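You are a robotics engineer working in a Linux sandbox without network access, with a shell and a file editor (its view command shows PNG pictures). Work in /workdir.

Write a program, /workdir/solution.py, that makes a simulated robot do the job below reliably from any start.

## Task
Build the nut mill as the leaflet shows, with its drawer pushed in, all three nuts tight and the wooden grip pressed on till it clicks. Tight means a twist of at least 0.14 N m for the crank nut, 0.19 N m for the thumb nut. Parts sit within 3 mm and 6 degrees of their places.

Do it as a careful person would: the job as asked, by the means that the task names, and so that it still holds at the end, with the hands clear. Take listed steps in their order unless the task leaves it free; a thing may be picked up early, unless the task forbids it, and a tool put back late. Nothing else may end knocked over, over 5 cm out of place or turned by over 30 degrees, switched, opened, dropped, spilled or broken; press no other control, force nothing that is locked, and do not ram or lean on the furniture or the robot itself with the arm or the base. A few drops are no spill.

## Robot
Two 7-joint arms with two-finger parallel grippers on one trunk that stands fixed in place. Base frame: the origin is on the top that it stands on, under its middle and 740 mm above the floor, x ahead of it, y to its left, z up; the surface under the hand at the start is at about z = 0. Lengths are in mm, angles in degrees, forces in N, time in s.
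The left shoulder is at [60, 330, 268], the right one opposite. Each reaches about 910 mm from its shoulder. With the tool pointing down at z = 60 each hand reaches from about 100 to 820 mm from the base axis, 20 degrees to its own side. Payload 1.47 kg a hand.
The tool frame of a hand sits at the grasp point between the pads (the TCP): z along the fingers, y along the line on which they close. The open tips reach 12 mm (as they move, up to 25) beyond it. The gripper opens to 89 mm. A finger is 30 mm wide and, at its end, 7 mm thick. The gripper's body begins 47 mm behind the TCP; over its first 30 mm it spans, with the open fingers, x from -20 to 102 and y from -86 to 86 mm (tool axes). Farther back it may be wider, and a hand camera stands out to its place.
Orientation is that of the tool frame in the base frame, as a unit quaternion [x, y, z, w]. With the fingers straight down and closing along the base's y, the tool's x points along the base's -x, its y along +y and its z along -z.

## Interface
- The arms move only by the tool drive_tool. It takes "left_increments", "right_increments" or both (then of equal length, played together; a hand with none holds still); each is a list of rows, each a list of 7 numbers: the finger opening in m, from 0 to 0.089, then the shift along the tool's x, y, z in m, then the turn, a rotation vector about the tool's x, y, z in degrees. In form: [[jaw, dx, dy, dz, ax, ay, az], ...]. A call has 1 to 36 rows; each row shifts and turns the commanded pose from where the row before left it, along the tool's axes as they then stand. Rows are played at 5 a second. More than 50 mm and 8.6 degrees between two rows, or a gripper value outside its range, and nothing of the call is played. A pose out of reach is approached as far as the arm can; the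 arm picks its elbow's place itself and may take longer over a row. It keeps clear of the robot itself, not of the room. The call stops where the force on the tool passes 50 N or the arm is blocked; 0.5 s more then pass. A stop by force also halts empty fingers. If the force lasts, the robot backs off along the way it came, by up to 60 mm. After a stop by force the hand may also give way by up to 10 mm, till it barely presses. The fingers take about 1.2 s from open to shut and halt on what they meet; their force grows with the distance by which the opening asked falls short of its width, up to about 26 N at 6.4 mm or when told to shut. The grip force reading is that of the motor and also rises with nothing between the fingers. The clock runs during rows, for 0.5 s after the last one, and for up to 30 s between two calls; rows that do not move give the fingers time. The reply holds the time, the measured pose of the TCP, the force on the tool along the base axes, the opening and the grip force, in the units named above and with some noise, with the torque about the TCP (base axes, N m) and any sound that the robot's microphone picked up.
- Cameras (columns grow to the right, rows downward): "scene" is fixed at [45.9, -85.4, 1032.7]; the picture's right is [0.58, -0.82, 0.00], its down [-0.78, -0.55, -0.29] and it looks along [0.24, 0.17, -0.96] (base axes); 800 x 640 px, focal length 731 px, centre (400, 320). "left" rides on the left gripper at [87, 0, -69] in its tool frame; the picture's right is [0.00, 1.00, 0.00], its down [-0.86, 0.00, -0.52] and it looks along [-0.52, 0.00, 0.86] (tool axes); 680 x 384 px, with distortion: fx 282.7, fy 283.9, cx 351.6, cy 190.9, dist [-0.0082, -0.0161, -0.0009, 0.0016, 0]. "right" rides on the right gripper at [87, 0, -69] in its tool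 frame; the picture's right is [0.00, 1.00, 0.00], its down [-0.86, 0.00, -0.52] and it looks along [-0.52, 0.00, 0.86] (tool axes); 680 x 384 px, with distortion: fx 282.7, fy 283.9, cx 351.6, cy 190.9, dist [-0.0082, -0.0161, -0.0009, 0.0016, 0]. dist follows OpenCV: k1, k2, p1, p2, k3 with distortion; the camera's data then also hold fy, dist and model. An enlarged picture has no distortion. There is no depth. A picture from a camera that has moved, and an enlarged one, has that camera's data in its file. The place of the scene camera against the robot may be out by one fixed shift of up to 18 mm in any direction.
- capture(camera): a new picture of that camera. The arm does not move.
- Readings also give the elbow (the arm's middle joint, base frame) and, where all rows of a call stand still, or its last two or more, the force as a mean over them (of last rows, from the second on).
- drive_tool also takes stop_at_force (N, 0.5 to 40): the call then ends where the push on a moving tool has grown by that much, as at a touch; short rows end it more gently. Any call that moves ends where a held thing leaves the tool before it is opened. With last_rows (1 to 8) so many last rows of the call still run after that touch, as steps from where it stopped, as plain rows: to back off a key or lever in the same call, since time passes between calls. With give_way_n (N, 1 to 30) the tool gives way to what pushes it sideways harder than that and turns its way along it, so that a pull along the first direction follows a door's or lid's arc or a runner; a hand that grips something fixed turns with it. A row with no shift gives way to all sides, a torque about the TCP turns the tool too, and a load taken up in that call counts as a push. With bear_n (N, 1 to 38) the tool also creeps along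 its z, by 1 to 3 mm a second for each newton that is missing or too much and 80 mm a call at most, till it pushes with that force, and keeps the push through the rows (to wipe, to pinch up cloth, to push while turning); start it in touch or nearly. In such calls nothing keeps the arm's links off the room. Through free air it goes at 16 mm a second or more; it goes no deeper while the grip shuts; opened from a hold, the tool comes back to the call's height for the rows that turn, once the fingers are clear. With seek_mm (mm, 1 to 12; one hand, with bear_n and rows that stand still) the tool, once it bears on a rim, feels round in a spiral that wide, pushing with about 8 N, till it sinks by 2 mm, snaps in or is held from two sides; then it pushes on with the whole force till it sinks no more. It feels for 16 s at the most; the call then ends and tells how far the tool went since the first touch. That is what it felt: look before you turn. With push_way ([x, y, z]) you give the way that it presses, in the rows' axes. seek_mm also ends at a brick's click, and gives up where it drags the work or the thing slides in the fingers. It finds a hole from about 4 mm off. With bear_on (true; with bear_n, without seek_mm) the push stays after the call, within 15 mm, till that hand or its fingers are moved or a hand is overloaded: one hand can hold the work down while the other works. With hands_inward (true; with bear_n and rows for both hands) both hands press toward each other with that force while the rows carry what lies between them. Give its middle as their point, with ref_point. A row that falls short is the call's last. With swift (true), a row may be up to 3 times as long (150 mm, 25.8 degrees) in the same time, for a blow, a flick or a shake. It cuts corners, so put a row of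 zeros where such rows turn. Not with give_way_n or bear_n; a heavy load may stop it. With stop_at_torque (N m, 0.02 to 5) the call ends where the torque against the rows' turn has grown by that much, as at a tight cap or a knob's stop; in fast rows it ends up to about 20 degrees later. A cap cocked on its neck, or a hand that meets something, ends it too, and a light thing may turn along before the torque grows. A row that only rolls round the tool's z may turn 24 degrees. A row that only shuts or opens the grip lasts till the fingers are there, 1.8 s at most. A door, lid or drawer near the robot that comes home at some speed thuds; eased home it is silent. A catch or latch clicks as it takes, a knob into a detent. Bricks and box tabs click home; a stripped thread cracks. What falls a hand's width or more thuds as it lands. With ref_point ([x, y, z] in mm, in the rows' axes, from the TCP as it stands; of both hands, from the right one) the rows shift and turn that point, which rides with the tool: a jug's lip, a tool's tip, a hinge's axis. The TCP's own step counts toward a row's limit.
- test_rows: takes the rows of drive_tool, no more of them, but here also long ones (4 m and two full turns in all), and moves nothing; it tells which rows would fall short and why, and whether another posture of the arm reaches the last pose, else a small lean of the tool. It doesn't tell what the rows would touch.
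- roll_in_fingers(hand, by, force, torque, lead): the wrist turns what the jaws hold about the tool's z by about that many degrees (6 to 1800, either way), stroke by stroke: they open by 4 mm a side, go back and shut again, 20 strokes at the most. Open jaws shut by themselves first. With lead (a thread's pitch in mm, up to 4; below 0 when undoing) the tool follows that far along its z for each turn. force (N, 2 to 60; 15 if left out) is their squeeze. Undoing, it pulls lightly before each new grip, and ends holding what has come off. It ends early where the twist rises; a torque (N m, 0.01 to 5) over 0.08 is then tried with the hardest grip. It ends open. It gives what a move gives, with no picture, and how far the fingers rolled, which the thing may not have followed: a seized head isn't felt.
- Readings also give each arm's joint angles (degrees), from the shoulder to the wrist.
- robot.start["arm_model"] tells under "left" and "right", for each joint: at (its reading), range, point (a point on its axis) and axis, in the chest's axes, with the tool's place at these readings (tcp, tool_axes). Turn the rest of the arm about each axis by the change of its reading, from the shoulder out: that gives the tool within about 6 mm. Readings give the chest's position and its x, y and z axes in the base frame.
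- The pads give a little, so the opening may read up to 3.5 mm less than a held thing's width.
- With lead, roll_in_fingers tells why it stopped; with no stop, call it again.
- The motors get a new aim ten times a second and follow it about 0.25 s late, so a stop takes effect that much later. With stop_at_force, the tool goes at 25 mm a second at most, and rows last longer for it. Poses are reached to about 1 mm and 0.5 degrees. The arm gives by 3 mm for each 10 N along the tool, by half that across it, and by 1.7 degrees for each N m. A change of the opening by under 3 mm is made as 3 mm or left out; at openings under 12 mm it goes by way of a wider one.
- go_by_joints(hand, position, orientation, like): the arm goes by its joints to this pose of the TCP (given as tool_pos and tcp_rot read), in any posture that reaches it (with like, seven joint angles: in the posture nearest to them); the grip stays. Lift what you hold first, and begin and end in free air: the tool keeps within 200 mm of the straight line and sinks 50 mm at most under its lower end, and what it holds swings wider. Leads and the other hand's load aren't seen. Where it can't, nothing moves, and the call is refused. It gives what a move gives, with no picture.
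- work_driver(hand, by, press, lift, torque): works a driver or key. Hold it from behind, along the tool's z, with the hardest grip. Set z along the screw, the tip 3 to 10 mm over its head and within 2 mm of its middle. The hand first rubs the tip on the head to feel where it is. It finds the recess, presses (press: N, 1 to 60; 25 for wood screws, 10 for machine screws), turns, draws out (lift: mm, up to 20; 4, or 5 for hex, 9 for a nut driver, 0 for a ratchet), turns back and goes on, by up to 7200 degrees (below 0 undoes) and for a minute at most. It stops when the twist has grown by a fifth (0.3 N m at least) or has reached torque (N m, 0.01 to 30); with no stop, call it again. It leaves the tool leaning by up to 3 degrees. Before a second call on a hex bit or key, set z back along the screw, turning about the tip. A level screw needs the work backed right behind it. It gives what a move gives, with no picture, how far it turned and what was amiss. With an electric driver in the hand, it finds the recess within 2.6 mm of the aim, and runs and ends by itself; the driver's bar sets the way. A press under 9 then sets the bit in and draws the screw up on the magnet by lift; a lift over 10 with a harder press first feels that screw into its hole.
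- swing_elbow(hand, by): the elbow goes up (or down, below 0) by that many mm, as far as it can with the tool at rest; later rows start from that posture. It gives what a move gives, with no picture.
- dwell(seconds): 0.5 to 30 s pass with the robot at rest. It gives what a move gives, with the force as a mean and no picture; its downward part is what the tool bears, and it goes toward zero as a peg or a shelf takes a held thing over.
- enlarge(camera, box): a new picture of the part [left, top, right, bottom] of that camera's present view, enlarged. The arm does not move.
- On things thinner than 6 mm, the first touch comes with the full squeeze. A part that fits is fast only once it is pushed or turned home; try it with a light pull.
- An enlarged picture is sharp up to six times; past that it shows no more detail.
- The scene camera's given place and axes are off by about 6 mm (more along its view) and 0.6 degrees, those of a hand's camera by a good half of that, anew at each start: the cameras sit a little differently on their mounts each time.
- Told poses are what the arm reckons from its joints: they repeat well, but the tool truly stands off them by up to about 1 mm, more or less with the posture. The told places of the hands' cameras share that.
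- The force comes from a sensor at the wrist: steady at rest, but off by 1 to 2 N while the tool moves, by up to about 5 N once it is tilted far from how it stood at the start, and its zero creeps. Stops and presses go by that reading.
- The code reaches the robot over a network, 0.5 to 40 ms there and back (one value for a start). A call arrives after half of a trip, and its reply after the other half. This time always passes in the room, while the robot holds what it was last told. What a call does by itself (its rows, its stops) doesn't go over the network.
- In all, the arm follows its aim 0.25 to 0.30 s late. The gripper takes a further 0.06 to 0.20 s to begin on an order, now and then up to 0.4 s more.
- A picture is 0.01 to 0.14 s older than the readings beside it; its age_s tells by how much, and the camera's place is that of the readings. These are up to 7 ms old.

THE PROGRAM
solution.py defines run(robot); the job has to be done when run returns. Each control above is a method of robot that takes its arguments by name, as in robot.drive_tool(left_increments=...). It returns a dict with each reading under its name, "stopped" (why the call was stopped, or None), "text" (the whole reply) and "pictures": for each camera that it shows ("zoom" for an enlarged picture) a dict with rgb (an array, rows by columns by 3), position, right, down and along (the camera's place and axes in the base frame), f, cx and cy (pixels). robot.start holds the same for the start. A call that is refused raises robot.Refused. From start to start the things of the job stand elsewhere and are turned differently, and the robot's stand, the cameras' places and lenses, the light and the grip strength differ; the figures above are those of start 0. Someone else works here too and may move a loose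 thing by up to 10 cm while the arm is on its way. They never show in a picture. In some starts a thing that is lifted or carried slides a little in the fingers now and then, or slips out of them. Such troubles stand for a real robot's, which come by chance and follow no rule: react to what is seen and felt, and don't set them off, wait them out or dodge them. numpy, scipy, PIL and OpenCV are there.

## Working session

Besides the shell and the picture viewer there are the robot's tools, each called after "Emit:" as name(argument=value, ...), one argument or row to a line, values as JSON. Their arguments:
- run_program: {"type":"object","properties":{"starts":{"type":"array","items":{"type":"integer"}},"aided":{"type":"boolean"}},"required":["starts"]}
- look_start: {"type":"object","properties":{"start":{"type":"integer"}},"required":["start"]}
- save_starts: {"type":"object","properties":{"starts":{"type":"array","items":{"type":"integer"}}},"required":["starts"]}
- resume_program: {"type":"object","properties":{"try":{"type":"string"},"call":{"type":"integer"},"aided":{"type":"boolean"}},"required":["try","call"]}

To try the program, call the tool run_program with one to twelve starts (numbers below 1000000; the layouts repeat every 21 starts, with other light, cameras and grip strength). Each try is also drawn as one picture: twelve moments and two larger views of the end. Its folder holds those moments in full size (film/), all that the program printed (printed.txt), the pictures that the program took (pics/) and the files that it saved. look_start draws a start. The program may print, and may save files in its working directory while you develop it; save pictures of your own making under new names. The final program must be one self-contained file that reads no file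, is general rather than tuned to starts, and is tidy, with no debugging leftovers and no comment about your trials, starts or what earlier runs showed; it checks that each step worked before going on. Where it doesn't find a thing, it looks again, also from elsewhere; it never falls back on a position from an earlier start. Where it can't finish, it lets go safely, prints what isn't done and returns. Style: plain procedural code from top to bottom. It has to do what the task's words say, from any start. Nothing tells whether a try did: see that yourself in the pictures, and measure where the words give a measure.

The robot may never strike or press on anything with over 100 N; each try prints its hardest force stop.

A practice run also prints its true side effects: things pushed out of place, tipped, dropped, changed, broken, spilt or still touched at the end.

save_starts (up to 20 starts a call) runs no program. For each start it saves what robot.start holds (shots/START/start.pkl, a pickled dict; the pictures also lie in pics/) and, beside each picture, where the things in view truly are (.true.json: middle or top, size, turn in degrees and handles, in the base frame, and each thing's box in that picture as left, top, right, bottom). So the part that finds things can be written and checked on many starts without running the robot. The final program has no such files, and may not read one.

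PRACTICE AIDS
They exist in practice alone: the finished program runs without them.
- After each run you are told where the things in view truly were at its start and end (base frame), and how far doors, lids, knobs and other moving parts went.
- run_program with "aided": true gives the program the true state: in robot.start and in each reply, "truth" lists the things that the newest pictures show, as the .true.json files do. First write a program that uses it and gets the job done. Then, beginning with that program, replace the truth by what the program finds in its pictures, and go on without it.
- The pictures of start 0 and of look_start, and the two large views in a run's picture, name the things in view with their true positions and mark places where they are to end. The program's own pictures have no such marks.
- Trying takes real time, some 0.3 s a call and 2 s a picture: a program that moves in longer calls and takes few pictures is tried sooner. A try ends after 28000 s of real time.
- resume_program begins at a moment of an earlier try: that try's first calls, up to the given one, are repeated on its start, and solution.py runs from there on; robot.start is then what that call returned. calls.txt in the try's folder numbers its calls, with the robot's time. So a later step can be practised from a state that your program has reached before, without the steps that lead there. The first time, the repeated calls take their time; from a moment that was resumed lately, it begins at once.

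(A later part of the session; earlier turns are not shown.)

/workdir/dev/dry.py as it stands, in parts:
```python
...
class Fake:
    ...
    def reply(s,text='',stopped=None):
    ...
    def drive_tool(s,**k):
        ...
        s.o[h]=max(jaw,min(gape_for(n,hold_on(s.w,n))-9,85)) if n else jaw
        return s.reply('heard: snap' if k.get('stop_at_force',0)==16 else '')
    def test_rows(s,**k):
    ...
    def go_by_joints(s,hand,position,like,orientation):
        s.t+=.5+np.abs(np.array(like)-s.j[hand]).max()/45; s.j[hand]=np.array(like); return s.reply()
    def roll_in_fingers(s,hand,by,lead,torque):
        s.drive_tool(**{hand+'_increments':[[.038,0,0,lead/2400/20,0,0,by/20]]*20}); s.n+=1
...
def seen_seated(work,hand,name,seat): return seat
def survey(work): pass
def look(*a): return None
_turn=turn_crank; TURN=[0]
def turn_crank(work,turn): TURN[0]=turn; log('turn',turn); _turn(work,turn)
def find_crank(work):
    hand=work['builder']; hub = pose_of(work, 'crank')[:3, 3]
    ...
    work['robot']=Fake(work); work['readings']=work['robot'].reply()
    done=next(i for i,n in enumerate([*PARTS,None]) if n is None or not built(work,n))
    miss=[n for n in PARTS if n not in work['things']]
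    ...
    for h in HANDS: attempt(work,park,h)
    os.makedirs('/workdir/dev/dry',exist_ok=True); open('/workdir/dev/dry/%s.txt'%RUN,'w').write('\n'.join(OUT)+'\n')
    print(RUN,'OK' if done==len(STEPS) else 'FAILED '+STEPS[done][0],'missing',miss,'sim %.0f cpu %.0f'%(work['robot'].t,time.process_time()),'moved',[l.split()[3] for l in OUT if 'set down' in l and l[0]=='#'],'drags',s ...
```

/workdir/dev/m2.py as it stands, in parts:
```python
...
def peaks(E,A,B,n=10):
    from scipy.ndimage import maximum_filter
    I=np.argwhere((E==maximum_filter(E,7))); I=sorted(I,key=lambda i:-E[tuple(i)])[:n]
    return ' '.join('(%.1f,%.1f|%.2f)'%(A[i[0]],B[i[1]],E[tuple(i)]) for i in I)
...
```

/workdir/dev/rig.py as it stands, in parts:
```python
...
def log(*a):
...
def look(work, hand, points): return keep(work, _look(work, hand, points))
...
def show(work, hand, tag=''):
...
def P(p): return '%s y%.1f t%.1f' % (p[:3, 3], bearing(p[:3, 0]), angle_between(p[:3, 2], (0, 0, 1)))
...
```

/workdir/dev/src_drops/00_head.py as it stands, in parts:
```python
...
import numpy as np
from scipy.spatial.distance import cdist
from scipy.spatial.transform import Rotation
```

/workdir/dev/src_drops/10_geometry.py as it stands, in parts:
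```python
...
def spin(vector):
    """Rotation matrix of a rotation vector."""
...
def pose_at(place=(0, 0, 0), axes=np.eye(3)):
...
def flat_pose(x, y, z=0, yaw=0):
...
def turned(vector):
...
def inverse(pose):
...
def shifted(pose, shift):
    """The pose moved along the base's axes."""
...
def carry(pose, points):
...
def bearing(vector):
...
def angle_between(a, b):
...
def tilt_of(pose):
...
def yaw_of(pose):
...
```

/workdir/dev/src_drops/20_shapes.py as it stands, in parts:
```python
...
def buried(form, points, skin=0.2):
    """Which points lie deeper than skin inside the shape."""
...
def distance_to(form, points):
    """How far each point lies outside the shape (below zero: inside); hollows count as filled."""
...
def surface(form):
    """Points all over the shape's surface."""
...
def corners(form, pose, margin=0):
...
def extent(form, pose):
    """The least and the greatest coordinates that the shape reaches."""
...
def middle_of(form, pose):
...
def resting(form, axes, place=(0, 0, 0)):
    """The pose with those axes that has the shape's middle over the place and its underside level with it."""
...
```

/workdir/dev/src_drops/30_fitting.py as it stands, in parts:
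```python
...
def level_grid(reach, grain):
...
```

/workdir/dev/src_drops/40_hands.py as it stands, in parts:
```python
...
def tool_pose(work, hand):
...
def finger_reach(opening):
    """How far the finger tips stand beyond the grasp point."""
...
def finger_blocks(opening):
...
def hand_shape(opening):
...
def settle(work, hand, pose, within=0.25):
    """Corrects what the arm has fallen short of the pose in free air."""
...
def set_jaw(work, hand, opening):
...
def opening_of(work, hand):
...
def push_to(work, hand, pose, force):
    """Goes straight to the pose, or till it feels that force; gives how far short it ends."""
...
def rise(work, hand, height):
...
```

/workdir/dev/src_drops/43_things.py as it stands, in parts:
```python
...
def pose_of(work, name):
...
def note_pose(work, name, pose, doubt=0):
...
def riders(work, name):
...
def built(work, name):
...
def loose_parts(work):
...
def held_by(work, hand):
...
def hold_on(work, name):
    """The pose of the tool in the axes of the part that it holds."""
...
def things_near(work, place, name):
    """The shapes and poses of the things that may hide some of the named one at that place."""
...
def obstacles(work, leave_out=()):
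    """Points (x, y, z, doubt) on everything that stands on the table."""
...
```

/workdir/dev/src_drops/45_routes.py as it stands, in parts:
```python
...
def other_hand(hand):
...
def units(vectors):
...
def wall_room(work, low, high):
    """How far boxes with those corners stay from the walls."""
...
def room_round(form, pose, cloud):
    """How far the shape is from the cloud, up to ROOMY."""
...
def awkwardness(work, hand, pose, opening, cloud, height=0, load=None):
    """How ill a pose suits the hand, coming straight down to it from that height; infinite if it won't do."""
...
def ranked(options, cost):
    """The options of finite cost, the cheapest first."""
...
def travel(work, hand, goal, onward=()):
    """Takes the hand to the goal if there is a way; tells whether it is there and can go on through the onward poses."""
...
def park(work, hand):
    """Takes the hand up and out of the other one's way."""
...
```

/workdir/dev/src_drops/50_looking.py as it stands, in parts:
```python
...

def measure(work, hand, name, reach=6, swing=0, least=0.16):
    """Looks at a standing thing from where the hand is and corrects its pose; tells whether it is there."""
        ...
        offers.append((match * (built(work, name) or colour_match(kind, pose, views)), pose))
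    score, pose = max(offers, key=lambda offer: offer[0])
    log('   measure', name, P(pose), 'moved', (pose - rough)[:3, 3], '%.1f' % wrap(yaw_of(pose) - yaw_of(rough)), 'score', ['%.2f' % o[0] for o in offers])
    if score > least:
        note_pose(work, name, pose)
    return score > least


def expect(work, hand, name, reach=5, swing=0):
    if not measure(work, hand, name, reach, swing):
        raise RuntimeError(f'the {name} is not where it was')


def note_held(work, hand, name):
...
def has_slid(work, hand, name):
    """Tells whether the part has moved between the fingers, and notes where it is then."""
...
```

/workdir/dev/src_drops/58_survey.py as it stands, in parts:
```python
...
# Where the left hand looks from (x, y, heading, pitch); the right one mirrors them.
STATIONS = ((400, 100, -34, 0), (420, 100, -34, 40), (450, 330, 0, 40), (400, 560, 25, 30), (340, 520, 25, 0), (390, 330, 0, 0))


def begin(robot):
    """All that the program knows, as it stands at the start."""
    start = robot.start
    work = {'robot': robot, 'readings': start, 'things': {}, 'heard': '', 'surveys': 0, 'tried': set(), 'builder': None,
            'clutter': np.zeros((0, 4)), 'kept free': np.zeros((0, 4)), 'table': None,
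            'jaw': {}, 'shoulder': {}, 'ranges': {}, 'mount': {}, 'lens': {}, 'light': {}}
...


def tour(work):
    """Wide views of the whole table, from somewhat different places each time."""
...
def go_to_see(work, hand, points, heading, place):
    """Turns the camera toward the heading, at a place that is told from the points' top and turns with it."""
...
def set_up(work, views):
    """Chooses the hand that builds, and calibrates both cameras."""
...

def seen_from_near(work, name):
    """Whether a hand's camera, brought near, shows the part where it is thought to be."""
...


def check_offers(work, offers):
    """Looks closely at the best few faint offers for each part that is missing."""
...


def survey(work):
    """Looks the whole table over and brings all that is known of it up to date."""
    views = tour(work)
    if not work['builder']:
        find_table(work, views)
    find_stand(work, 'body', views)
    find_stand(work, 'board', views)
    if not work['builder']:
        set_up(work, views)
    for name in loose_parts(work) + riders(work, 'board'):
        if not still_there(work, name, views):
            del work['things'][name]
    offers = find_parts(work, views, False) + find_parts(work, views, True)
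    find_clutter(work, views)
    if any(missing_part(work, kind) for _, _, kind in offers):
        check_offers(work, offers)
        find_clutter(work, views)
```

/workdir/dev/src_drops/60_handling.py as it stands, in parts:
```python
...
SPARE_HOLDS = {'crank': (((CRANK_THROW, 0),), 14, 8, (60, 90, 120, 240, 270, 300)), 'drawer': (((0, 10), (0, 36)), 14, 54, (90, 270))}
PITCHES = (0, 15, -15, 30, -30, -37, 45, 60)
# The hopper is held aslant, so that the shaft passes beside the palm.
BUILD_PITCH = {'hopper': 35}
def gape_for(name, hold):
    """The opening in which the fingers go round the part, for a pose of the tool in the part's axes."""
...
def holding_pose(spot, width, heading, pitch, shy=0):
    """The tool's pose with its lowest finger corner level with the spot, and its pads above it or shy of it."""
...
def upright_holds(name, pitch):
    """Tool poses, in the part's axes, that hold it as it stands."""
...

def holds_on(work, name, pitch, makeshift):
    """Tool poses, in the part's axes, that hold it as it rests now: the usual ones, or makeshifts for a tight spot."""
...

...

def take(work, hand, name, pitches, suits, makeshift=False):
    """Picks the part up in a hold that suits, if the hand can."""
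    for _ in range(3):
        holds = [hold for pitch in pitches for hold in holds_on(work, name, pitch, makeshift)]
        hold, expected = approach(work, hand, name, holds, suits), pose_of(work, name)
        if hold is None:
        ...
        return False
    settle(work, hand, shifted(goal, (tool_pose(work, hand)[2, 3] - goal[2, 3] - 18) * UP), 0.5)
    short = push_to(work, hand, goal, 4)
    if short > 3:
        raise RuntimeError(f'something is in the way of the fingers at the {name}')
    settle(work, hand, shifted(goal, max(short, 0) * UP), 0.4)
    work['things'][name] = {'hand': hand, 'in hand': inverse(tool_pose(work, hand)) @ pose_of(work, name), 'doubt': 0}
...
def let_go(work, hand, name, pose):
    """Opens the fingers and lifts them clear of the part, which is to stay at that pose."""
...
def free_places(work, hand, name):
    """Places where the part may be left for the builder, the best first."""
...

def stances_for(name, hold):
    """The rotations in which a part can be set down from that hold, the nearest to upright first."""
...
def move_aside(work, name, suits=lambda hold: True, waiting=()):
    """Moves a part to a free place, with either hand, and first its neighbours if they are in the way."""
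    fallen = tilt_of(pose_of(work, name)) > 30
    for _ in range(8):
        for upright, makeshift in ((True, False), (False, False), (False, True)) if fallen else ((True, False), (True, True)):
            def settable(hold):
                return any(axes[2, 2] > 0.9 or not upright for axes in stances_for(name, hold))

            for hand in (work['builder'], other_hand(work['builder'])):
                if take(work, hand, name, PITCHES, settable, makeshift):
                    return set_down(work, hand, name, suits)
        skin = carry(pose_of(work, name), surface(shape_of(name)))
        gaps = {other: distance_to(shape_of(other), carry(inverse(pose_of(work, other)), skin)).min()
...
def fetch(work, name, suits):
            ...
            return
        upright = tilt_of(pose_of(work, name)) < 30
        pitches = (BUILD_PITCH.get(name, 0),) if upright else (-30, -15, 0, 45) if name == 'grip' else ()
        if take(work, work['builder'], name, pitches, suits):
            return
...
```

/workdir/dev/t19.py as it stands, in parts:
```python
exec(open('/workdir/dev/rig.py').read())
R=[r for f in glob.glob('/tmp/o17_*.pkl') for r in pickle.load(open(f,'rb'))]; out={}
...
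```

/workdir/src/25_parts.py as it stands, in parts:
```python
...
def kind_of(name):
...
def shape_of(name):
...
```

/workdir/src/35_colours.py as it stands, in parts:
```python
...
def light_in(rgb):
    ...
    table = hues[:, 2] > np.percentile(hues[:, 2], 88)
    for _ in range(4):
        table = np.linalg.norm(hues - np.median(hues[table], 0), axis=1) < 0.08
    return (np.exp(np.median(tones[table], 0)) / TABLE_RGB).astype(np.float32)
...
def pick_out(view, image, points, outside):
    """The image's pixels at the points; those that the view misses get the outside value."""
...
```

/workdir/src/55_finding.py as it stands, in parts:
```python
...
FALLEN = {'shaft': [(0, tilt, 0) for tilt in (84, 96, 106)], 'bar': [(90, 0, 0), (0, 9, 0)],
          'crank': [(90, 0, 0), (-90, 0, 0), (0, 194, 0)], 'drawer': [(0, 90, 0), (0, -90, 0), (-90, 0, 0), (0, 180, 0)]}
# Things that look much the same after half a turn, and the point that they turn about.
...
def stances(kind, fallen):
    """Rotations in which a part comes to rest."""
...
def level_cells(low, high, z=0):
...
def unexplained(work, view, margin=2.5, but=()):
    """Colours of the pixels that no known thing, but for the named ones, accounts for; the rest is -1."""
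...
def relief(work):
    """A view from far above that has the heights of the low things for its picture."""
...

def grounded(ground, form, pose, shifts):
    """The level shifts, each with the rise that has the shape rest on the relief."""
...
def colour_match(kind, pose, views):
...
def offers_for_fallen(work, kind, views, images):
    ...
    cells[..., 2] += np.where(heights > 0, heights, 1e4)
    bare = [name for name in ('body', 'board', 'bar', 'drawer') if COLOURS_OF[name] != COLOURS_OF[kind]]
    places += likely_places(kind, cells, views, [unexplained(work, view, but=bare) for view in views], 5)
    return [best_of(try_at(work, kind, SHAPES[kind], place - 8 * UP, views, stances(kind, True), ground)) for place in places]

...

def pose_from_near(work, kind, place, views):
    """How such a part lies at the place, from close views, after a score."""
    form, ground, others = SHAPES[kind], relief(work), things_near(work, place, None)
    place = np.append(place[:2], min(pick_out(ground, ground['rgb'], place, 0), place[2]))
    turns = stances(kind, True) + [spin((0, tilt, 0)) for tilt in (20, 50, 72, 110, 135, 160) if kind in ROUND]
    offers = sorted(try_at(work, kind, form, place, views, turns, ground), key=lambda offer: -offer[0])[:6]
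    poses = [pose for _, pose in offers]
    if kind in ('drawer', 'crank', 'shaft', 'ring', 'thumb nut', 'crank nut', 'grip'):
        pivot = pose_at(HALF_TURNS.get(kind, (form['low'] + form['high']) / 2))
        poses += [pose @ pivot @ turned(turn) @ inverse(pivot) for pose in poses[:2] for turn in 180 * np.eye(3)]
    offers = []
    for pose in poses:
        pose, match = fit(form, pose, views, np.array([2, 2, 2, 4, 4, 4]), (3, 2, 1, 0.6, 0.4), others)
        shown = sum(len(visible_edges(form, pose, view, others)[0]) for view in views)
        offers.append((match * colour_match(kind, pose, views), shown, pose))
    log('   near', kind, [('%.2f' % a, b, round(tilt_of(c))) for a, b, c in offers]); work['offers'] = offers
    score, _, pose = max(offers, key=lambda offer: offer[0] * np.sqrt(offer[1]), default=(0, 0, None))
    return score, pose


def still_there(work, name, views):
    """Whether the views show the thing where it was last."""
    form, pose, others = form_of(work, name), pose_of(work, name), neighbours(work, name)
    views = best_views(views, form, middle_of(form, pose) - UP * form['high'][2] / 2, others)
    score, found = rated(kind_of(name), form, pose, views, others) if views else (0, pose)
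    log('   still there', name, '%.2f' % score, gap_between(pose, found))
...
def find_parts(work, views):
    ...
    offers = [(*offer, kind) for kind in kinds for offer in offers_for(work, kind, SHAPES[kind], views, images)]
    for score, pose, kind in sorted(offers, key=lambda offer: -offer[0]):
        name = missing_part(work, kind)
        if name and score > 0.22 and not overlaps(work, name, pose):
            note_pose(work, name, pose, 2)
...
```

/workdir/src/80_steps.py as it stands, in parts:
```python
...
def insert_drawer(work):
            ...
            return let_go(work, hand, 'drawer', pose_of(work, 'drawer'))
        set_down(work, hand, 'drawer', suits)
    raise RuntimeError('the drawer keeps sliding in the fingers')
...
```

```bash
cd /workdir; cat > /tmp/e5.py <<'EOF'
import sys; sys.path.insert(0,'/workdir/dev'); from ed import *
sub("from scipy.spatial.distance import cdist","from scipy.ndimage import maximum_filter\nfrom scipy.spatial.distance import cdist")
fn('pose_from_near','''def pose_from_near(work, kind, place, views):
    """How such a part lies at the place, from close views, after a score."""
    form, ground, others = SHAPES[kind], relief(work), things_near(work, place, None)
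    place = np.append(place[:2], min(pick_out(ground, ground['rgb'], place, 0), place[2]))
    turns = stances(kind, True) + [spin((0, tilt, 0)) for tilt in (20, 50, 72, 110, 135, 160) if kind in ROUND]
    pivot = pose_at(HALF_TURNS.get(kind, (form['low'] + form['high']) / 2))

    def refined(pose, turn=(0, 0, 0)):
        pose, match = fit(form, pose @ pivot @ turned(turn) @ inverse(pivot), views, np.array([2, 2, 2, 4, 4, 4]), (3, 2, 1, 0.6, 0.4), others)
        return match * colour_match(kind, pose, views), pose

    offers = [refined(pose) for _, pose in best_first(try_at(work, kind, form, place, views, turns, ground))[:6]]
    for turns in (np.vstack([np.eye(3), -np.eye(3)]) * 10, np.eye(3) * 180 * (kind not in TWO_FACED)):
        offers += [refined(pose, turn) for _, pose in best_first(offers)[:1] for turn in turns]
    score, pose = best_of(offers)
    for rival_score, rival in best_first(offers):
        if rival_score > 0.65 * score and angle_between(pose[:3, 2], rival[:3, 2]) > 40 and \\
                own_support(form, rival, pose, views, others) > own_support(form, pose, rival, views, others):
            score, pose = rival_score, rival
    if score and kind in TWO_FACED and tilt_of(pose) > 90:
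        pose = pose @ pivot @ turned((180, 0, 0)) @ inverse(pivot)
    if score and tilt_of(pose) < 3:
        pose = fit(form, flat_pose(*pose[:2, 3], pose[2, 3] * (pose[2, 3] > 4), yaw_of(pose)), views, LEVEL_PLAY, others=others)[0]
    return score, pose
''')
fn('best_of','''def best_first(offers):
    return sorted(offers, key=lambda offer: -offer[0])


def best_of(offers):
    return best_first([(0, None), *offers])[0]
''')
sub("""    for score, pose, kind in sorted(offers, key=lambda offer: -offer[0]):
        name = missing_part(work, kind)
        if name and score > 0.22""","""    for score, pose, kind in best_first(offers):
        name = missing_part(work, kind)
        if name and score > 0.22""")
sub("""    score, pose = max(offers, key=lambda offer: offer[0])
    log('   measure'""","""    score, pose = best_of(offers)
    log('   measure'""")
sub("""    if not measure(work, hand, name, reach, swing):
        raise""","""    if not measure(work, hand, name, reach, swing):
        if name in PARTS and not built(work, name):
            del work['things'][name]
        raise""")
sub("def measure(work, hand, name, reach=6, swing=0, least=0.16):","def measure(work, hand, name, reach, swing=0):")
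sub("""    if score > least:
        note_pose(work, name, pose)
    return score > least""","""    if score > 0.16:
        note_pose(work, name, pose)
    return score > 0.16""")
sub("""    bare = [name for name in ('body', 'board', 'bar', 'drawer') if COLOURS_OF[name] != COLOURS_OF[kind]]
    places += likely_places(kind, cells, views, [unexplained(work, view, but=bare) for view in views], 5)
""","""    places += likely_places(kind, cells, views, [unexplained(work, view, but=grounds_for(kind)) for view in views], 5)
""")
sub('''def grounded(ground, form, pose, shifts):''','''def grounds_for(kind):
    """The things on which such a part would stand out by its colour."""
    return [name for name in ('body', 'board', 'bar', 'drawer') if COLOURS_OF[name] != COLOURS_OF[kind]]


def grounded(ground, form, pose, shifts):''')
fn('seen_from_near','''def views_of(work, box):
    """Close views of a box, from up to three sides."""
    views = []
    for hand in sorted(HANDS, key=lambda hand: np.linalg.norm(box.mean(0) - work['shoulder'][hand])):
        if len(views) < 2 and not held_by(work, hand):
            out, work['jaw'][hand] = bearing(box.mean(0) - work['shoulder'][hand]), WIDEST
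            park(work, other_hand(hand))
            for roll, ahead in ((0, 20), (110, 20), (-110, 20), (0, 100), (60, -30), (-60, -30), (160, 60), (-160, 60)):
                if len(views) < 3 and go_to_see(work, hand, box, out + roll, (ahead, 0, 55)):
                    views.append(look(work, hand, box))
    return views


def examine(work, name, rough):
    """Looks from near how the part lies at or beside that pose; gives a score and the pose."""
    kind, form = kind_of(name), shape_of(name)
    middle, reach = middle_of(form, rough), np.linalg.norm(form['high'] - form['low']) / 2 + 20
    box = np.array(list(product(middle[0] + (-reach, reach), middle[1] + (-reach, reach), np.add(extent(form, rough), 8)[:, 2])))
    views = views_of(work, box)
    offers = [pose_from_near(work, kind, middle, views)]
    if offers[0][0] < SURE:
        images = [unexplained(work, view, but=grounds_for(kind)) for view in views]
        places = likely_places(kind, level_cells(middle[:2] - 90, middle[:2] + 90, middle[2]), views, images, 1)
        offers += [pose_from_near(work, kind, place, views) for place in places]
    log('   examined', name, P(rough), len(views), [('%.2f' % score, score and P(pose)) for score, pose in offers])
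    return best_of(offer for offer in offers if offer[0] and not overlaps(work, name, offer[1]))
''')
fn('check_offers','''def search(work, name, views):
    """Looks closely at the few places where the views hint at the missing part, at those seen before last."""
    kind, images, found = kind_of(name), [unexplained(work, view) for view in views], []
    offers = offers_for(work, kind, SHAPES[kind], views, images) + offers_for_fallen(work, kind, views, images)
    offers = [(score, pose, middle_of(SHAPES[kind], pose)) for score, pose in offers if score > 0.06 and not overlaps(work, name, pose)]
    searched, before = work['searched'].setdefault(name, []), len(work['searched'].get(name, ()))

    def worth(offer):
        times = [np.linalg.norm(offer[2] - place) < 20 for place in searched]
        return offer[0] * 0.5 ** sum(times) * (not any(times[before:]))

    log('   offers', name, [('%.2f' % o[0], P(o[1])) for o in best_first(offers)[:6]])
    while len(found) < 4 and best_of(found)[0] < SURE and any(map(worth, offers)):
        _, pose, middle = max(offers, key=worth)
        searched.append(middle)
        found.append(examine(work, name, pose))
    score, pose = best_of(found)
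    if score > (FAINT if before else SURE - 0.05):
        note_pose(work, name, pose, 1)
''')
fn('survey','''def survey(work):
    """Looks the whole table over and brings all that is known of it up to date."""
    views, first = tour(work), not work['builder']
    if first:
        find_table(work, views)
    find_stand(work, 'body', views)
    find_stand(work, 'board', views)
    if first:
        set_up(work, views)
    for name in loose_parts(work) + riders(work, 'board'):
        if not still_there(work, name, views):
            del work['things'][name]
    if first:
        find_parts(work, views)
    find_clutter(work, views)
    missing = [name for name in PARTS if name not in work['things']]
    for name in missing:
        search(work, name, views)
    if missing:
        find_clutter(work, views)
''')
sub("""(390, 330, 0, 0))

""","""(390, 330, 0, 0))
# Scores of a close look: one that settles the matter, and the least that is acted on.
SURE, FAINT = 0.33, 0.19

""")
sub("""'surveys': 0, 'tried': set(), 'builder': None,
""","""'surveys': 0, 'searched': {}, 'tried': set(), 'builder': None,
""")
# ---- handling
sub("""PITCHES = (0, 15, -15, 30, -30, -37, 45, 60)
""","""# The x, y and z of the spots inside a part that the pads may cover, however it lies.
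WAISTS = {
    'drawer': ((-16, 0, 16), (-18, 10, 38), (10, 27)), 'bar': ((-35, 0, 35), (-5, 5), (4.85,)), 'crank': ((20, 40, 56), (-4, 4), (4.75,)),
    **{kind: ((0,), (0,), heights) for kind, heights in {
        'ring': (6, 12, 18), 'shaft': (55, 75, 92), 'hopper': (6, 50), 'spacer': (10, 30, 50), 'thumb nut': (7, 13),
        'bush': (5,), 'collar': (5, 10), 'crank nut': (7, 13), 'grip': (25,)}.items()}}
# Every way up that a part can be, by tilt and bearing, as the rotation that turns it so.
WAYS_UP = Rotation.from_euler('zy', [(-turn, -tilt) for tilt in range(0, 181, 5) for turn in range(0, 360, 5)], degrees=True).as_matrix()
# These can be built in from how they lie.
LIE_READY = ('grip', 'shaft')
PITCHES = (0, 15, -15, 30, -30, -37, 45, 60)
""")
fn('holds_on','''def holds_on(work, name, pitches, makeshift=False):
    """Tool poses, in the part's axes, that hold it if it rests ready: the usual ones, or makeshifts for a tight spot."""
    pose, form, kind = pose_of(work, name), shape_of(name), kind_of(name)
    spots, tips, width, headings = SPARE_HOLDS.get(kind, HOLDS[kind]) if makeshift else HOLDS[kind]
    if tilt_of(pose) < 30:
        spots = [(x, y, min(tips, 1.5) if makeshift and tips < 5 else tips) for x, y in spots]
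        pose, turn, floor = np.eye(4), 0, 0
    elif tilt_of(pose) < 125 and kind in LIE_READY:
        spots, headings = carry(pose, [(0, 0, min(tips + more, form['high'][2] - 3)) for more in (6, 12)]) - 9 * UP, (0, 180)
        turn, floor = bearing(pose[:3, 2]), carry(pose, surface(form))[:, 2].min() + 1.5
        if makeshift and kind == 'grip':
            spots, headings = [middle_of(form, pose) - 9 * UP], (90, 270)
    else:
        return []
    return [inverse(pose) @ holding_pose((x, y, max(floor, z)), width, turn + heading, pitch, shy)
            for pitch, (x, y, z), heading in product(pitches, spots, headings)
            for shy in ((0, 6, 12) if makeshift and abs(pitch) > 20 else (0,))]


def settling(name):
    """For each way up: how low the part reaches, how far it sinks as it settles, and whether it ends upright (0), lying (1) or over (2)."""
    form = shape_of(name)
    if 'settling' not in form:
        grid = np.stack(np.meshgrid(*map(spread, form['low'], form['high'], (1.7, 1.7, 1.7))), -1).reshape(-1, 3)
        middle, ups = grid[buried(form, grid, 0)].mean(0), WAYS_UP[:, 2]
        points = surface(form)[ConvexHull(surface(form)).vertices] - middle
        for step in np.geomspace(0.12, 0.005, 70):
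            feet = points[(ups @ points.T).argmin(1)]
            ups = units(ups + step * units(feet - ups * (feet * ups).sum(1, keepdims=True) + 1e-9))
        upright = np.abs(ups[:, 2]) if kind_of(name) in TWO_FACED else ups[:, 2]
        ends = maximum_filter(np.digitize(-upright, (-0.8, 0.8)).reshape(-1, 72), 5, mode=('nearest', 'wrap')).ravel()
        lows = (WAYS_UP[:, 2] @ points.T).min(1)
        form['settling'] = lows + WAYS_UP[:, 2] @ middle, (ups @ points.T).min(1) - lows, ends
    return form['settling']


def releases(name, hold):
    """Ways (cost, rotation, height) to let go of a part that is held so, for the hand to stay off the table; the best first."""
    (lows, falls, ends), ups, gape = settling(name), WAYS_UP[:, 2], gape_for(name, hold)
    hand = np.vstack([corners(solid, hold) for solid in hand_shape(gape)['solids'] + finger_blocks(gape - 9)[:2]])
    heights = (lows + 0.8 - (ups @ hand.T).min(1)).clip(0)
    _, rolls, leans = np.degrees(np.arccos((-ups @ hold[:3, :3]).clip(-1, 1))).T
    costs = 25 * ends + falls + heights + (leans / 25) ** 2 + ((rolls - 90) / 20) ** 2 + 4 * ((ups[:, 2] < 1) | (heights > 3))
    best = {np.argmin(costs + 1e3 * (leans > most)) for most in (82, 62, 47, 32)}
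    return [(costs[i], WAYS_UP[i], heights[i]) for i in sorted(best, key=costs.__getitem__) if falls[i] + heights[i] < 30]


def release_cost(name, hold):
    return min((cost for cost, _, _ in releases(name, hold)), default=np.inf)


def fallen_holds(work, name):
    """Lists of holds on a part that lies anyhow; those come first from which it can best be stood up."""
    pose, skin, spots = pose_of(work, name), surface(shape_of(name)), np.array(list(product(*WAISTS[kind_of(name)])), float)
    up, turned_part, options = pose[2, :3], kind_of(name) in (*ROUND, 'shaft'), []
    ways = [units(np.cross(UP, up + (1e-6, 0, 0)))] if turned_part else np.eye(3)
    for across, spot in product([side * way for way in ways for side in (-1, 1) if abs(way @ up) < 0.55], spots):
        down, spot = units(across * (across @ up) - up), spot - across * ((spot - spots.mean(0)) @ across)
        level = np.c_[np.cross(across, down), across, down]
        width = min(gape_for(name, pose_at(spot - 20 * axes[:, 2], axes)) for axes in (level, level @ spin((0, 60, 0)))) - 9
        for pitch, aside, depth in product(PITCHES, (0, -9, 9) if turned_part else (0,), (5, 9, 14)):
            hold = pose_at(spot, level @ spin((0, pitch, 0))) @ pose_at((aside, 0, depth - finger_reach(width)))
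            if gape_for(name, hold) < width + 10.5 and extent(hand_shape(width), pose @ hold)[0][2] > 1 and \\
                    distance_to(hand_shape(width + 9), carry(inverse(hold), skin)).min() > 1.5:
                options.append((release_cost(name, hold) + abs(aside) / 6 + (14 - depth) / 4, hold))
    holds = [hold for _, hold in ranked(options, lambda option: option[0])]
    yaws = ANY_WAY if turned_part and abs(up[2]) > 0.85 else (0,)
    for first, last in ((0, 6), (6, 20), (20, 60), (60, len(holds))):
        group = [turned((0, 0, yaw)) @ hold for hold in holds[first:last] for yaw in yaws]
        yield group[::len(group) // 300 * 6 + 1]


def holds_to_move(work, name):
    """Lists of holds in which the part can be moved, the best first."""
    usual = holds_on(work, name, PITCHES)
    yield [hold for hold in usual if release_cost(name, hold) < 25] if tilt_of(pose_of(work, name)) > 30 else []
    yield usual
    yield holds_on(work, name, PITCHES, makeshift=True)
    if tilt_of(pose_of(work, name)) > 5:
        yield from fallen_holds(work, name)
''')
sub("from scipy.spatial.distance import cdist","from scipy.spatial import ConvexHull\nfrom scipy.spatial.distance import cdist")
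sub('''def take(work, hand, name, pitches, suits, makeshift=False):
    """Picks the part up in a hold that suits, if the hand can."""
    for _ in range(3):
        holds = [hold for pitch in pitches for hold in holds_on(work, name, pitch, makeshift)]
''','''def take(work, hand, name, holds, suits=lambda hold: True):
    """Picks the part up in one of the holds that suits, if the hand can."""
    for _ in range(3):
''')
sub("""    settle(work, hand, shifted(goal, (tool_pose(work, hand)[2, 3] - goal[2, 3] - 18) * UP), 0.5)
    short = push_to(work, hand, goal, 4)
""","""    up = units(UP - goal[:3, 1] * goal[2, 1])
    settle(work, hand, shifted(goal, (tool_pose(work, hand)[2, 3] - goal[2, 3] - 18) * up / up[2]), 0.5)
    short = push_to(work, hand, goal, 4)
""")
sub("settle(work, hand, shifted(goal, max(short, 0) * UP), 0.4)","settle(work, hand, shifted(goal, max(short, 0) * up), 0.4)")
fn('stances_for','''def let_settle(work, hand, name, pose):
    """Opens the fingers and draws them back from a part that has yet to settle; then looks how it lies."""
    del work['things'][name]
    set_jaw(work, hand, opening_of(work, hand) + 9)
    push_to(work, hand, tool_pose(work, hand) @ pose_at((0, 0, -30)), 5)
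    rise(work, hand, 70)
    score, pose = examine(work, name, pose)
    if score < FAINT:
        raise RuntimeError(f'the {name} has not stayed where it was put')
    note_pose(work, name, pose, 1)
''')
fn('set_down','''def go_to_set_down(work, hand, name, suits):
    """Carries the held part over a place where the builder can take it again; gives the pose to let it go in."""
    form, cloud, hold = shape_of(name), obstacles(work), hold_on(work, name)
    wanted = [other for other in upright_holds(name, BUILD_PITCH.get(name, 0))[::-1] if suits(other)]

    def cost(pose):
        easy = tilt_of(pose) > 1 or any(awkwardness(work, work['builder'], pose @ other, gape_for(name, other), cloud) < 3
                                        for other in wanted)
        return awkwardness(work, hand, shifted(pose @ hold, 3 * UP), gape_for(name, hold), cloud, 40) + (0 if easy else 5)

    for (_, axes, height), place in product(releases(name, hold), free_places(work, hand, name)):
        for pose in ranked([resting(form, spin((0, 0, yaw)) @ axes, place + height * UP) for yaw in range(0, 360, 30)], cost)[:2]:
            if travel(work, hand, shifted(pose @ hold, 30 * UP), [pose @ hold]):
                return pose
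    raise RuntimeError(f'there is no place to set the {name} down')


def set_down(work, hand, name, suits=lambda hold: True):
    """Leaves the held part on the table, upright if it can."""
    for _ in range(5):
        pose = go_to_set_down(work, hand, name, suits)
        if not has_slid(work, hand, name):
            short = push_to(work, hand, shifted(pose @ hold_on(work, name), -4 * UP), 3) - 4
            show(work, hand, 'set down %s short %.1f %s' % (name, short, P(pose)))
            if short < 5 and tilt_of(pose) < 1 and pose[2, 3] < 3:
                return let_go(work, hand, name, shifted(pose, -pose[2, 3] * UP))
            if short < 5:
                return let_settle(work, hand, name, pose)
            work['clutter'] = np.vstack([work['clutter'], (*middle_of(shape_of(name), pose)[:2], short, 10)])
            rise(work, hand, 40)
    raise RuntimeError(f'the {name} does not get down to the table')
''')
sub("""    fallen = tilt_of(pose_of(work, name)) > 30
    for _ in range(8):
        for upright, makeshift in ((True, False), (False, False), (False, True)) if fallen else ((True, False), (True, True)):
            def settable(hold):
                return any(axes[2, 2] > 0.9 or not upright for axes in stances_for(name, hold))

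            for hand in (work['builder'], other_hand(work['builder'])):
                if take(work, hand, name, PITCHES, settable, makeshift):
                    return set_down(work, hand, name, suits)
""","""    for _ in range(8):
        for holds in holds_to_move(work, name):
            for hand in (work['builder'], other_hand(work['builder'])):
                if take(work, hand, name, holds, partial(releases, name)):
                    return set_down(work, hand, name, suits)
""")
sub('def take(work, hand, name, holds, suits=lambda hold: True):','def take(work, hand, name, holds, suits):')
sub("""    for _ in range(4):
        if name not in work['things']:""","""    for _ in range(7):
        if name not in work['things']:""")
sub("""        upright = tilt_of(pose_of(work, name)) < 30
        pitches = (BUILD_PITCH.get(name, 0),) if upright else (-30, -15, 0, 45) if name == 'grip' else ()
        if take(work, work['builder'], name, pitches, suits):""","""        pitches = (BUILD_PITCH.get(name, 0),) if tilt_of(pose_of(work, name)) < 30 else (-30, -15, 0, 45)
        if take(work, work['builder'], name, holds_on(work, name, pitches), suits):""")
EOF
python /tmp/e5.py; python dev/lint.py
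cat > dev/t20.py <<'EOF'
"""holds for fallen parts"""
exec(open('/workdir/dev/rig.py').read())
for name in PARTS:
    if name.endswith('2'): continue
    for axes in stances(kind_of(name),True):
        if axes[2,2]>0.9: continue
        t=time.process_time(); w={'things':{name:{'pose':resting(shape_of(name),axes,(400,300,0))}}}
        G=list(fallen_holds(w,name)); s=''
        for g in G[:3]:
            if g:
                h=g[0]; c,a,l=releases(name,h)[0]; i=int(np.argmin(np.abs(WAYS_UP-a).sum((1,2)))); lo,f,e=settling(name); p=pose_of(w,name)@h; q=pose_at(axes=a)@h
                s+='| pick %.0f put %.0f roll %.0f tilt %.0f lift %.0f fall %.0f end %d '%((180-tilt_of(p))*np.sign(p[2,0]+1e-6),(180-tilt_of(q))*np.sign(q[2,0]+1e-6),np.degrees(np.arcsin(abs(q[2,1]))),tilt_of(pose_at(axes=a)),l,f[i],e[i])
        print('%-9s t%.0f'%(kind_of(name),tilt_of(pose_of(w,name))),s[:125],'%.1fs'%(time.process_time()-t))
EOF
python dev/t20.py
```

```text
unused [] dups set() lines 2735
drawer    t90 | pick 0 put 45 roll 45 tilt 45 lift 0 fall 14 end 0 | pick 0 put 45 roll 45 tilt 45 lift 0 fall 14 end 0 | pick 0 put 45 rol 4.6s
drawer    t90 | pick 0 put 45 roll 45 tilt 45 lift 0 fall 14 end 0 | pick 0 put 45 roll 45 tilt 45 lift 0 fall 14 end 0 | pick 0 put 45 rol 4.0s
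drawer    t90 | pick 60 put -30 roll 0 tilt 0 lift 0 fall -0 end 0 | pick 60 put -30 roll 0 tilt 0 lift 0 fall -0 end 0 | pick 60 put -30 r 3.3s
drawer    t180 | pick 60 put -30 roll 0 tilt 90 lift 0 fall -0 end 1 | pick 60 put -30 roll 0 tilt 90 lift 0 fall -0 end 1 | pick 60 put -30 2.2s
ring      t90 | pick 60 put -30 roll 0 tilt 0 lift 0 fall -0 end 0 | pick -37 put 53 roll 0 tilt 0 lift 0 fall -0 end 0 | pick -30 put 60 r 0.7s
ring      t180 | pick 60 put -25 roll 0 tilt 95 lift 0 fall 1 end 1 | pick 60 put -30 roll 0 tilt 90 lift 0 fall -0 end 1 | pick 45 put -40  0.3s
shaft     t84 | pick 60 put -19 roll 0 tilt 5 lift 0 fall 0 end 1 | pick 60 put -19 roll 0 tilt 5 lift 0 fall 0 end 1 | pick 60 put -19 rol 0.7s
shaft     t96 | pick 0 put -1 roll 0 tilt 95 lift 0 fall 0 end 1 | pick 0 put 1 roll 0 tilt 95 lift 0 fall 0 end 1 | pick 0 put 1 roll 0 ti 0.1s
shaft     t106 | pick 15 put 4 roll 0 tilt 95 lift 0 fall 0 end 1 | pick -15 put -4 roll 0 tilt 95 lift 0 fall 0 end 1 | pick 0 put -11 roll 0.4s
hopper    t73 | pick 60 put -13 roll 0 tilt 0 lift 0 fall -0 end 0 | pick 45 put -28 roll 0 tilt 0 lift 0 fall -0 end 0 | pick 60 put -13 r 0.6s
hopper    t180 | pick 60 put -45 roll 0 tilt 75 lift 0 fall 1 end 1 | pick 0 put 75 roll 0 tilt 105 lift 0 fall 14 end 1  0.1s
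spacer    t90 | pick 60 put -30 roll 0 tilt 0 lift 0 fall -0 end 0 | pick 60 put -30 roll 0 tilt 180 lift 0 fall -0 end 0 | pick 30 put -55 0.2s
bar       t90 | pick -15 put -55 roll 55 tilt 145 lift 0 fall 9 end 0 | pick 0 put 0 roll 0 tilt 90 lift 0 fall -0 end 1 | pick 0 put 0 rol 0.3s
thumb nut t90 | pick 60 put -10 roll 0 tilt 20 lift 0 fall 2 end 0 | pick 60 put -5 roll 0 tilt 25 lift 0 fall 2 end 0 | pick 30 put -20 ro 0.2s
thumb nut t180 | pick 60 put -20 roll 0 tilt 100 lift 0 fall 1 end 1 | pick -37 put 38 roll 0 tilt 105 lift 5 fall 1 end 1 | pick 0 put 0 ro 0.1s
bush      t90 | pick 60 put 0 roll 0 tilt 30 lift 0 fall 5 end 0 | pick 45 put -10 roll 0 tilt 35 lift 0 fall 6 end 0 | pick 0 put -35 roll 0.1s
collar    t90 | pick 60 put -10 roll 0 tilt 20 lift 0 fall 4 end 0 | pick 60 put -2 roll 2 tilt 30 lift 0 fall 6 end 0 | pick 30 put -25 ro 0.2s
crank     t90 | pick 15 put 55 roll 55 tilt 35 lift 2 fall 9 end 0 | pick 0 put 0 roll 0 tilt 90 lift 0 fall -0 end 1 | pick 0 put 0 roll 0 0.2s
crank     t90 | pick -15 put 55 roll 55 tilt 35 lift 2 fall 9 end 0 | pick 0 put 0 roll 0 tilt 90 lift 0 fall -0 end 1 | pick 0 put 0 roll  0.2s
crank     t166 | pick 60 put -29 roll 0 tilt 105 lift 0 fall 0 end 1 | pick 60 put -29 roll 0 tilt 105 lift 0 fall 0 end 1 | pick -30 put 54 0.4s
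crank nut t90 | pick 60 put -20 roll 0 tilt 10 lift 0 fall 1 end 0 | pick 0 put 65 roll 0 tilt 25 lift 0 fall 2 end 0 | pick 0 put 65 roll  0.2s
crank nut t180 | pick 60 put -15 roll 0 tilt 105 lift 0 fall 1 end 1 | pick -37 put 33 roll 0 tilt 110 lift 5 fall 1 end 1 | pick -15 put 55 0.1s
grip      t82 | pick 60 put -22 roll 0 tilt 0 lift 0 fall -0 end 0 | pick -30 put 52 roll 0 tilt 0 lift 1 fall -0 end 0 | pick -15 put -12  0.2s
grip      t180 | pick 60 put 0 roll 0 tilt 120 lift 0 fall 4 end 1 | pick -37 put 33 roll 0 tilt 110 lift 0 fall 3 end 1 | pick -15 put 30 r 0.2s
```

```bash
cd /workdir; cat > /tmp/e6.py <<'EOF'
import sys; sys.path.insert(0,'/workdir/dev'); from ed import *
sub("from scipy.ndimage import maximum_filter\n","")
sub("from scipy.spatial import ConvexHull\n","")
fn('settling','''def settling(name):
    """For each way up: how low the part reaches, how far it sinks as it settles, and whether it ends upright (0), lying (1) or over (2)."""
    form, ups = shape_of(name), WAYS_UP[:, 2]
    if 'settling' not in form:
        grid = np.stack(np.meshgrid(*map(spread, form['low'], form['high'], (1.7, 1.7, 1.7))), -1).reshape(-1, 3)
        lows = np.array([(surface(form) @ up).min() for up in ups])
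        heights = ups @ grid[buried(form, grid, 0)].mean(0) - lows
        nearby = [np.flatnonzero(ups @ up > np.cos(np.radians(11))) for up in ups]
        rests = np.array([ways[heights[ways].argmin()] for ways in nearby])
        for _ in range(6):
            rests = rests[rests]
        ends = np.digitize(-np.abs(ups[rests, 2]) if kind_of(name) in TWO_FACED else -ups[rests, 2], (-0.8, 0.8))
        form['settling'] = lows, heights - heights[rests], np.array([ends[ways].max() for ways in nearby])
    return form['settling']
''')
sub("+ abs(aside) / 6 + (14 - depth) / 4, hold))","+ (pitch / 35) ** 2 + abs(aside) / 6 + (14 - depth) / 4, hold))")
sub("(0, 194, 0)], 'drawer'","(0, 194, 0), (0, 105, 0)], 'drawer'")
EOF
python /tmp/e6.py; python dev/t20.py
```

```text
drawer    t90 | pick 0 put 45 roll 45 tilt 45 lift 0 fall 15 end 0 | pick 0 put 45 roll 45 tilt 45 lift 0 fall 15 end 0 | pick 0 put 45 rol 4.7s
drawer    t90 | pick 0 put 45 roll 45 tilt 45 lift 0 fall 15 end 0 | pick 0 put 45 roll 45 tilt 45 lift 0 fall 15 end 0 | pick 0 put 45 rol 4.9s
drawer    t90 | pick 60 put -30 roll 0 tilt 0 lift 0 fall 0 end 0 | pick 45 put -45 roll 0 tilt 0 lift 0 fall 0 end 0 | pick 60 put -30 rol 5.9s
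drawer    t180 | pick 60 put -30 roll 0 tilt 90 lift 0 fall 0 end 1 | pick 45 put -45 roll 0 tilt 90 lift 0 fall 0 end 1 | pick 60 put -30 r 4.0s
ring      t90 | pick 60 put -30 roll 0 tilt 0 lift 0 fall 0 end 0 | pick 60 put -30 roll 0 tilt 0 lift 0 fall 0 end 0 | pick -30 put 60 rol 1.0s
ring      t180 | pick 60 put -25 roll 0 tilt 95 lift 0 fall 1 end 1 | pick -37 put 53 roll 0 tilt 90 lift 0 fall 0 end 1 | pick -37 put 53 r 0.5s
shaft     t84 | pick 60 put -24 roll 0 tilt 0 lift 0 fall 0 end 1 | pick 45 put -39 roll 0 tilt 0 lift 0 fall 0 end 1 | pick -37 put 47 rol 0.8s
shaft     t96 | pick 0 put -1 roll 0 tilt 95 lift 0 fall 0 end 1 | pick 0 put 1 roll 0 tilt 95 lift 0 fall 0 end 1 | pick 0 put 1 roll 0 ti 0.1s
shaft     t106 | pick 15 put 4 roll 0 tilt 95 lift 0 fall 0 end 1 | pick 15 put 4 roll 0 tilt 95 lift 0 fall 0 end 1 | pick -15 put -4 roll  0.4s
hopper    t73 | pick 45 put -28 roll 0 tilt 0 lift 0 fall 0 end 0 | pick 45 put -28 roll 0 tilt 0 lift 0 fall 0 end 0 | pick -30 put 43 rol 0.5s
hopper    t180 | pick 60 put -45 roll 0 tilt 75 lift 0 fall 0 end 1 | pick 0 put 80 roll 0 tilt 100 lift 0 fall 12 end 1  0.1s
spacer    t90 | pick 60 put -30 roll 0 tilt 0 lift 0 fall 0 end 0 | pick -30 put 60 roll 0 tilt 0 lift 0 fall 0 end 0 | pick 30 put -55 rol 0.3s
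bar       t90 | pick 0 put 35 roll 35 tilt 125 lift 0 fall 8 end 0 | pick 0 put 35 roll 35 tilt 125 lift 1 fall 8 end 0 | pick -15 put -38  0.3s
thumb nut t90 | pick -37 put 13 roll 0 tilt 40 lift 0 fall 3 end 0 | pick 30 put -10 roll 0 tilt 50 lift 0 fall 4 end 0 | pick 45 put -5 ro 0.3s
thumb nut t180 | pick 60 put -15 roll 0 tilt 105 lift 0 fall 1 end 1 | pick -37 put 38 roll 0 tilt 105 lift 5 fall 1 end 1 | pick 0 put 0 ro 0.2s
bush      t90 | pick 15 put -20 roll 0 tilt 55 lift 0 fall 8 end 0 | pick 60 put -5 roll 0 tilt 155 lift 0 fall 5 end 0 | pick 0 put -35 ro 0.2s
collar    t90 | pick 30 put -35 roll 0 tilt 25 lift 0 fall 5 end 0 | pick -15 put 25 roll 0 tilt 130 lift 0 fall 8 end 0 | pick 45 put -20  0.4s
crank     t90 | pick 0 put 45 roll 45 tilt 45 lift 0 fall 8 end 0 | pick 0 put 45 roll 45 tilt 45 lift 3 fall 8 end 0 | pick 15 put 45 roll 0.3s
crank     t90 | pick 0 put -45 roll 45 tilt 45 lift 0 fall 8 end 0 | pick 0 put -45 roll 45 tilt 45 lift 3 fall 8 end 0 | pick -15 put -45  0.2s
crank     t166 | pick 60 put -29 roll 0 tilt 105 lift 0 fall 0 end 1 | pick 60 put -29 roll 0 tilt 105 lift 0 fall 0 end 1 | pick -37 put 47 0.5s
crank     t105 | pick 60 put -35 roll 0 tilt 10 lift 1 fall 8 end 0 | pick 60 put -35 roll 0 tilt 10 lift 1 fall 8 end 0 | pick -30 put 65 r 1.1s
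crank nut t90 | pick 45 put -20 roll 0 tilt 25 lift 0 fall 2 end 0 | pick 0 put 65 roll 0 tilt 25 lift 0 fall 2 end 0 | pick 0 put 65 roll  0.2s
crank nut t180 | pick 60 put -15 roll 0 tilt 105 lift 0 fall 1 end 1 | pick 0 put 70 roll 0 tilt 110 lift 1 fall 2 end 1 | pick -15 put 55 r 0.1s
grip      t82 | pick 60 put -22 roll 0 tilt 0 lift 0 fall 0 end 0 | pick -30 put 52 roll 0 tilt 0 lift 1 fall 0 end 0 | pick -15 put -12 ro 0.2s
grip      t180 | pick -37 put 33 roll 0 tilt 110 lift 0 fall 3 end 1 | pick 60 put 0 roll 0 tilt 120 lift 0 fall 4 end 1 | pick 15 put -40 r 0.2s
```

```bash
cd /workdir; cat > /tmp/e7.py <<'EOF'
import sys; sys.path.insert(0,'/workdir/dev'); from ed import *
sub('''    """For each way up: how low the part reaches, how far it sinks as it settles, and whether it ends upright (0), lying (1) or over (2)."""''',
'''    """For each way up: how low the part reaches, how roughly it settles, and whether it ends upright (0), lying (1) or over (2)."""''')
sub("""        form['settling'] = lows, heights - heights[rests], np.array([ends[ways].max() for ways in nearby])
""","""        falls = heights - heights[rests] + np.degrees(np.arccos((ups * ups[rests]).sum(1).clip(max=1))) / 8
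        form['settling'] = lows, np.where([np.ptp(ends[ways]) for ways in nearby], 1e3, falls), ends
""")
sub("if falls[i] + heights[i] < 30]","if falls[i] + heights[i] < 35]")
s=open('/workdir/dev/dry.py').read()
s=s.replace("return s.reply('heard: snap' if k.get('stop_at_force',0)==16 else '')","return s.reply()\n    def dwell(s,seconds): return s.reply('heard: snap')")
s=s.replace("def survey(work): pass","""def survey(work): pass
def examine(work,name,rough):
    f=shape_of(name); m=middle_of(f,rough); views_of(work,m+level_grid(50,25)); e=settling(name)[2][np.argmax(WAYS_UP[:,2]@rough[2,:3])]
    log('   examine',name,P(rough),e)
    return 1,resting(f,rough[:3,:3] if e else spin((0,0,yaw_of(rough))),m*(1,1,0))""")
s=s.replace("    done=next(","""    work.setdefault('searched',{})
    if len(sys.argv)>3:
        dice=np.random.default_rng(int(sys.argv[3])); TAG=RUN+'_'+sys.argv[3]
        for n in dice.permutation([n for n in PARTS if n in work['things']])[:5]:
            n=str(n); A=[a for a in stances(kind_of(n),True) if a[2,2]<.9]; old=work['things'].pop(n); cl=obstacles(work)
            work['things'][n]=old; at=pose_of(work,n)[:3,3]*(1,1,0); del work['things'][n]; a=A[dice.integers(len(A))]
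            if n=='shaft': a=spin((0,96,0))
            for r in range(10,900,3):
                p=resting(shape_of(n),spin((0,0,dice.uniform(0,360)))@a,at+np.append(dice.uniform(-r,r,2),0))
                if room_round(shape_of(n),p,cl)>3 and wall_room(work,*extent(shape_of(n),p))>5 and p[0,3]>60: break
            note_pose(work,n,p,1); log('FALLEN',n,P(p))
    done=next(""")
s=s.replace("open('/workdir/dev/dry/%s.txt'%RUN","open('/workdir/dev/dry/%s.txt'%TAG")
open('/workdir/dev/dry.py','w').write(s)
EOF
python /tmp/e7.py; python dev/t20.py | grep "nut\|shaft\|bush\|collar" | cut -c1-120
(for s in 22 26 28; do timeout 500 python dev/dry.py 038_start$s survey 1; done > /tmp/a.txt 2>&1 & for s in 33 35 39; do timeout 500 python dev/dry.py 039_start$s survey 2; done > /tmp/b.txt 2>&1; wait); cat /tmp/a.txt /tmp/b.txt | cut -c1-330
```

```text
shaft     t84 | pick 0 put 12 roll 5 tilt 95 lift 0 fall 0 end 1 | pick 15 put 6 roll 5 tilt 95 lift 0 fall 0 end 1 | pi
shaft     t96 | pick 0 put -1 roll 0 tilt 95 lift 0 fall 1 end 1 | pick 0 put -5 roll 5 tilt 95 lift 0 fall 0 end 1 | pi
shaft     t106 | pick 0 put -12 roll 5 tilt 95 lift 0 fall 0 end 1 | pick -15 put -6 roll 5 tilt 95 lift 0 fall 0 end 1 
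thumb nut t90 | pick 60 put -20 roll 0 tilt 10 lift 0 fall 2 end 0 | pick -15 put 45 roll 0 tilt 30 lift 0 fall 6 end 0 
thumb nut t180 | pick 60 put -20 roll 0 tilt 100 lift 0 fall 2 end 1 | pick -37 put 38 roll 0 tilt 105 lift 5 fall 3 end
bush      t90 | pick 60 put -10 roll 0 tilt 160 lift 1 fall 6 end 0 | pick 45 put -5 roll 0 tilt 140 lift 0 fall 12 end 
collar    t90 | pick 60 put -15 roll 1 tilt 15 lift 0 fall 5 end 0 | pick -30 put 40 roll 0 tilt 160 lift 0 fall 7 end 0
crank nut t90 | pick 60 put -20 roll 0 tilt 10 lift 0 fall 2 end 0 | pick 0 put 65 roll 0 tilt 25 lift 0 fall 5 end 0 | 
crank nut t180 | pick 60 put -15 roll 0 tilt 105 lift 0 fall 3 end 1 | pick 0 put 70 roll 0 tilt 110 lift 1 fall 4 end 1
At 46 s: no hand can take the collar.
At 50 s: no hand can take the collar.
038_start22 FAILED fitting the drawer missing [] sim 57 cpu 49 moved ['bush'] drags 0 noroute 1 slow ['drawer 29', 'drawer 19'] ['   WALL guard [22.1 20.5 19.  17.6 16.3 15.  13.8 12.7 11.7 10.7  9.7  8.9  8.   7.3  6.6 ']
038_start26 OK missing [] sim 707 cpu 42 moved ['ring', 'spacer', 'bush', 'ring', 'thumb', 'collar', 'grip'] drags 3 noroute 1 slow [] ['!! limit left [-38.   40.6   1.9 176.2  22.2 -87.2   8.7] [-35.2   5.4   6.6 185.3  31.8 -']
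038_start28 OK missing [] sim 747 cpu 57 moved ['ring', 'ring', 'bar', 'thumb', 'bush', 'collar', 'crank'] drags 3 noroute 1 slow [] ['!! limit left [-22.2  16.4  68.9 149.1  -1.3  51.6  30.6] [-59.4  -4.9 108.7 147.6  21.1  ']
At 197 s: the drawer cannot be taken as it has to be held.
At 388 s: the drawer cannot be taken as it has to be held.
039_start33 FAILED fitting the drawer missing [] sim 396 cpu 72 moved ['drawer', 'drawer', 'drawer', 'drawer', 'drawer', 'drawer', 'drawer', 'drawer', 'drawer', 'drawer', 'drawer', 'drawer', 'drawer', 'drawer'] drags 0 noroute 0 slow ['drawer 32', 'drawer 39'] []
At 297 s: the drawer cannot be taken as it has to be held.
At 486 s: the drawer cannot be taken as it has to be held.
039_start35 FAILED fitting the drawer missing [] sim 494 cpu 72 moved ['hopper', 'bar', 'drawer', 'drawer', 'drawer', 'drawer', 'drawer', 'drawer', 'drawer', 'drawer', 'drawer', 'drawer', 'drawer', 'drawer', 'drawer', 'drawer'] drags 2 noroute 0 slow ['drawer 42', 'drawer 29'] []
At 238 s: the drawer cannot be taken as it has to be held.
At 426 s: the drawer cannot be taken as it has to be held.
039_start39 FAILED fitting the drawer missing [] sim 433 cpu 78 moved ['bar', 'drawer', 'drawer', 'drawer', 'drawer', 'drawer', 'drawer', 'drawer', 'drawer', 'drawer', 'drawer', 'drawer', 'drawer', 'drawer', 'drawer'] drags 0 noroute 0 slow ['drawer 45', 'drawer 32'] []
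```

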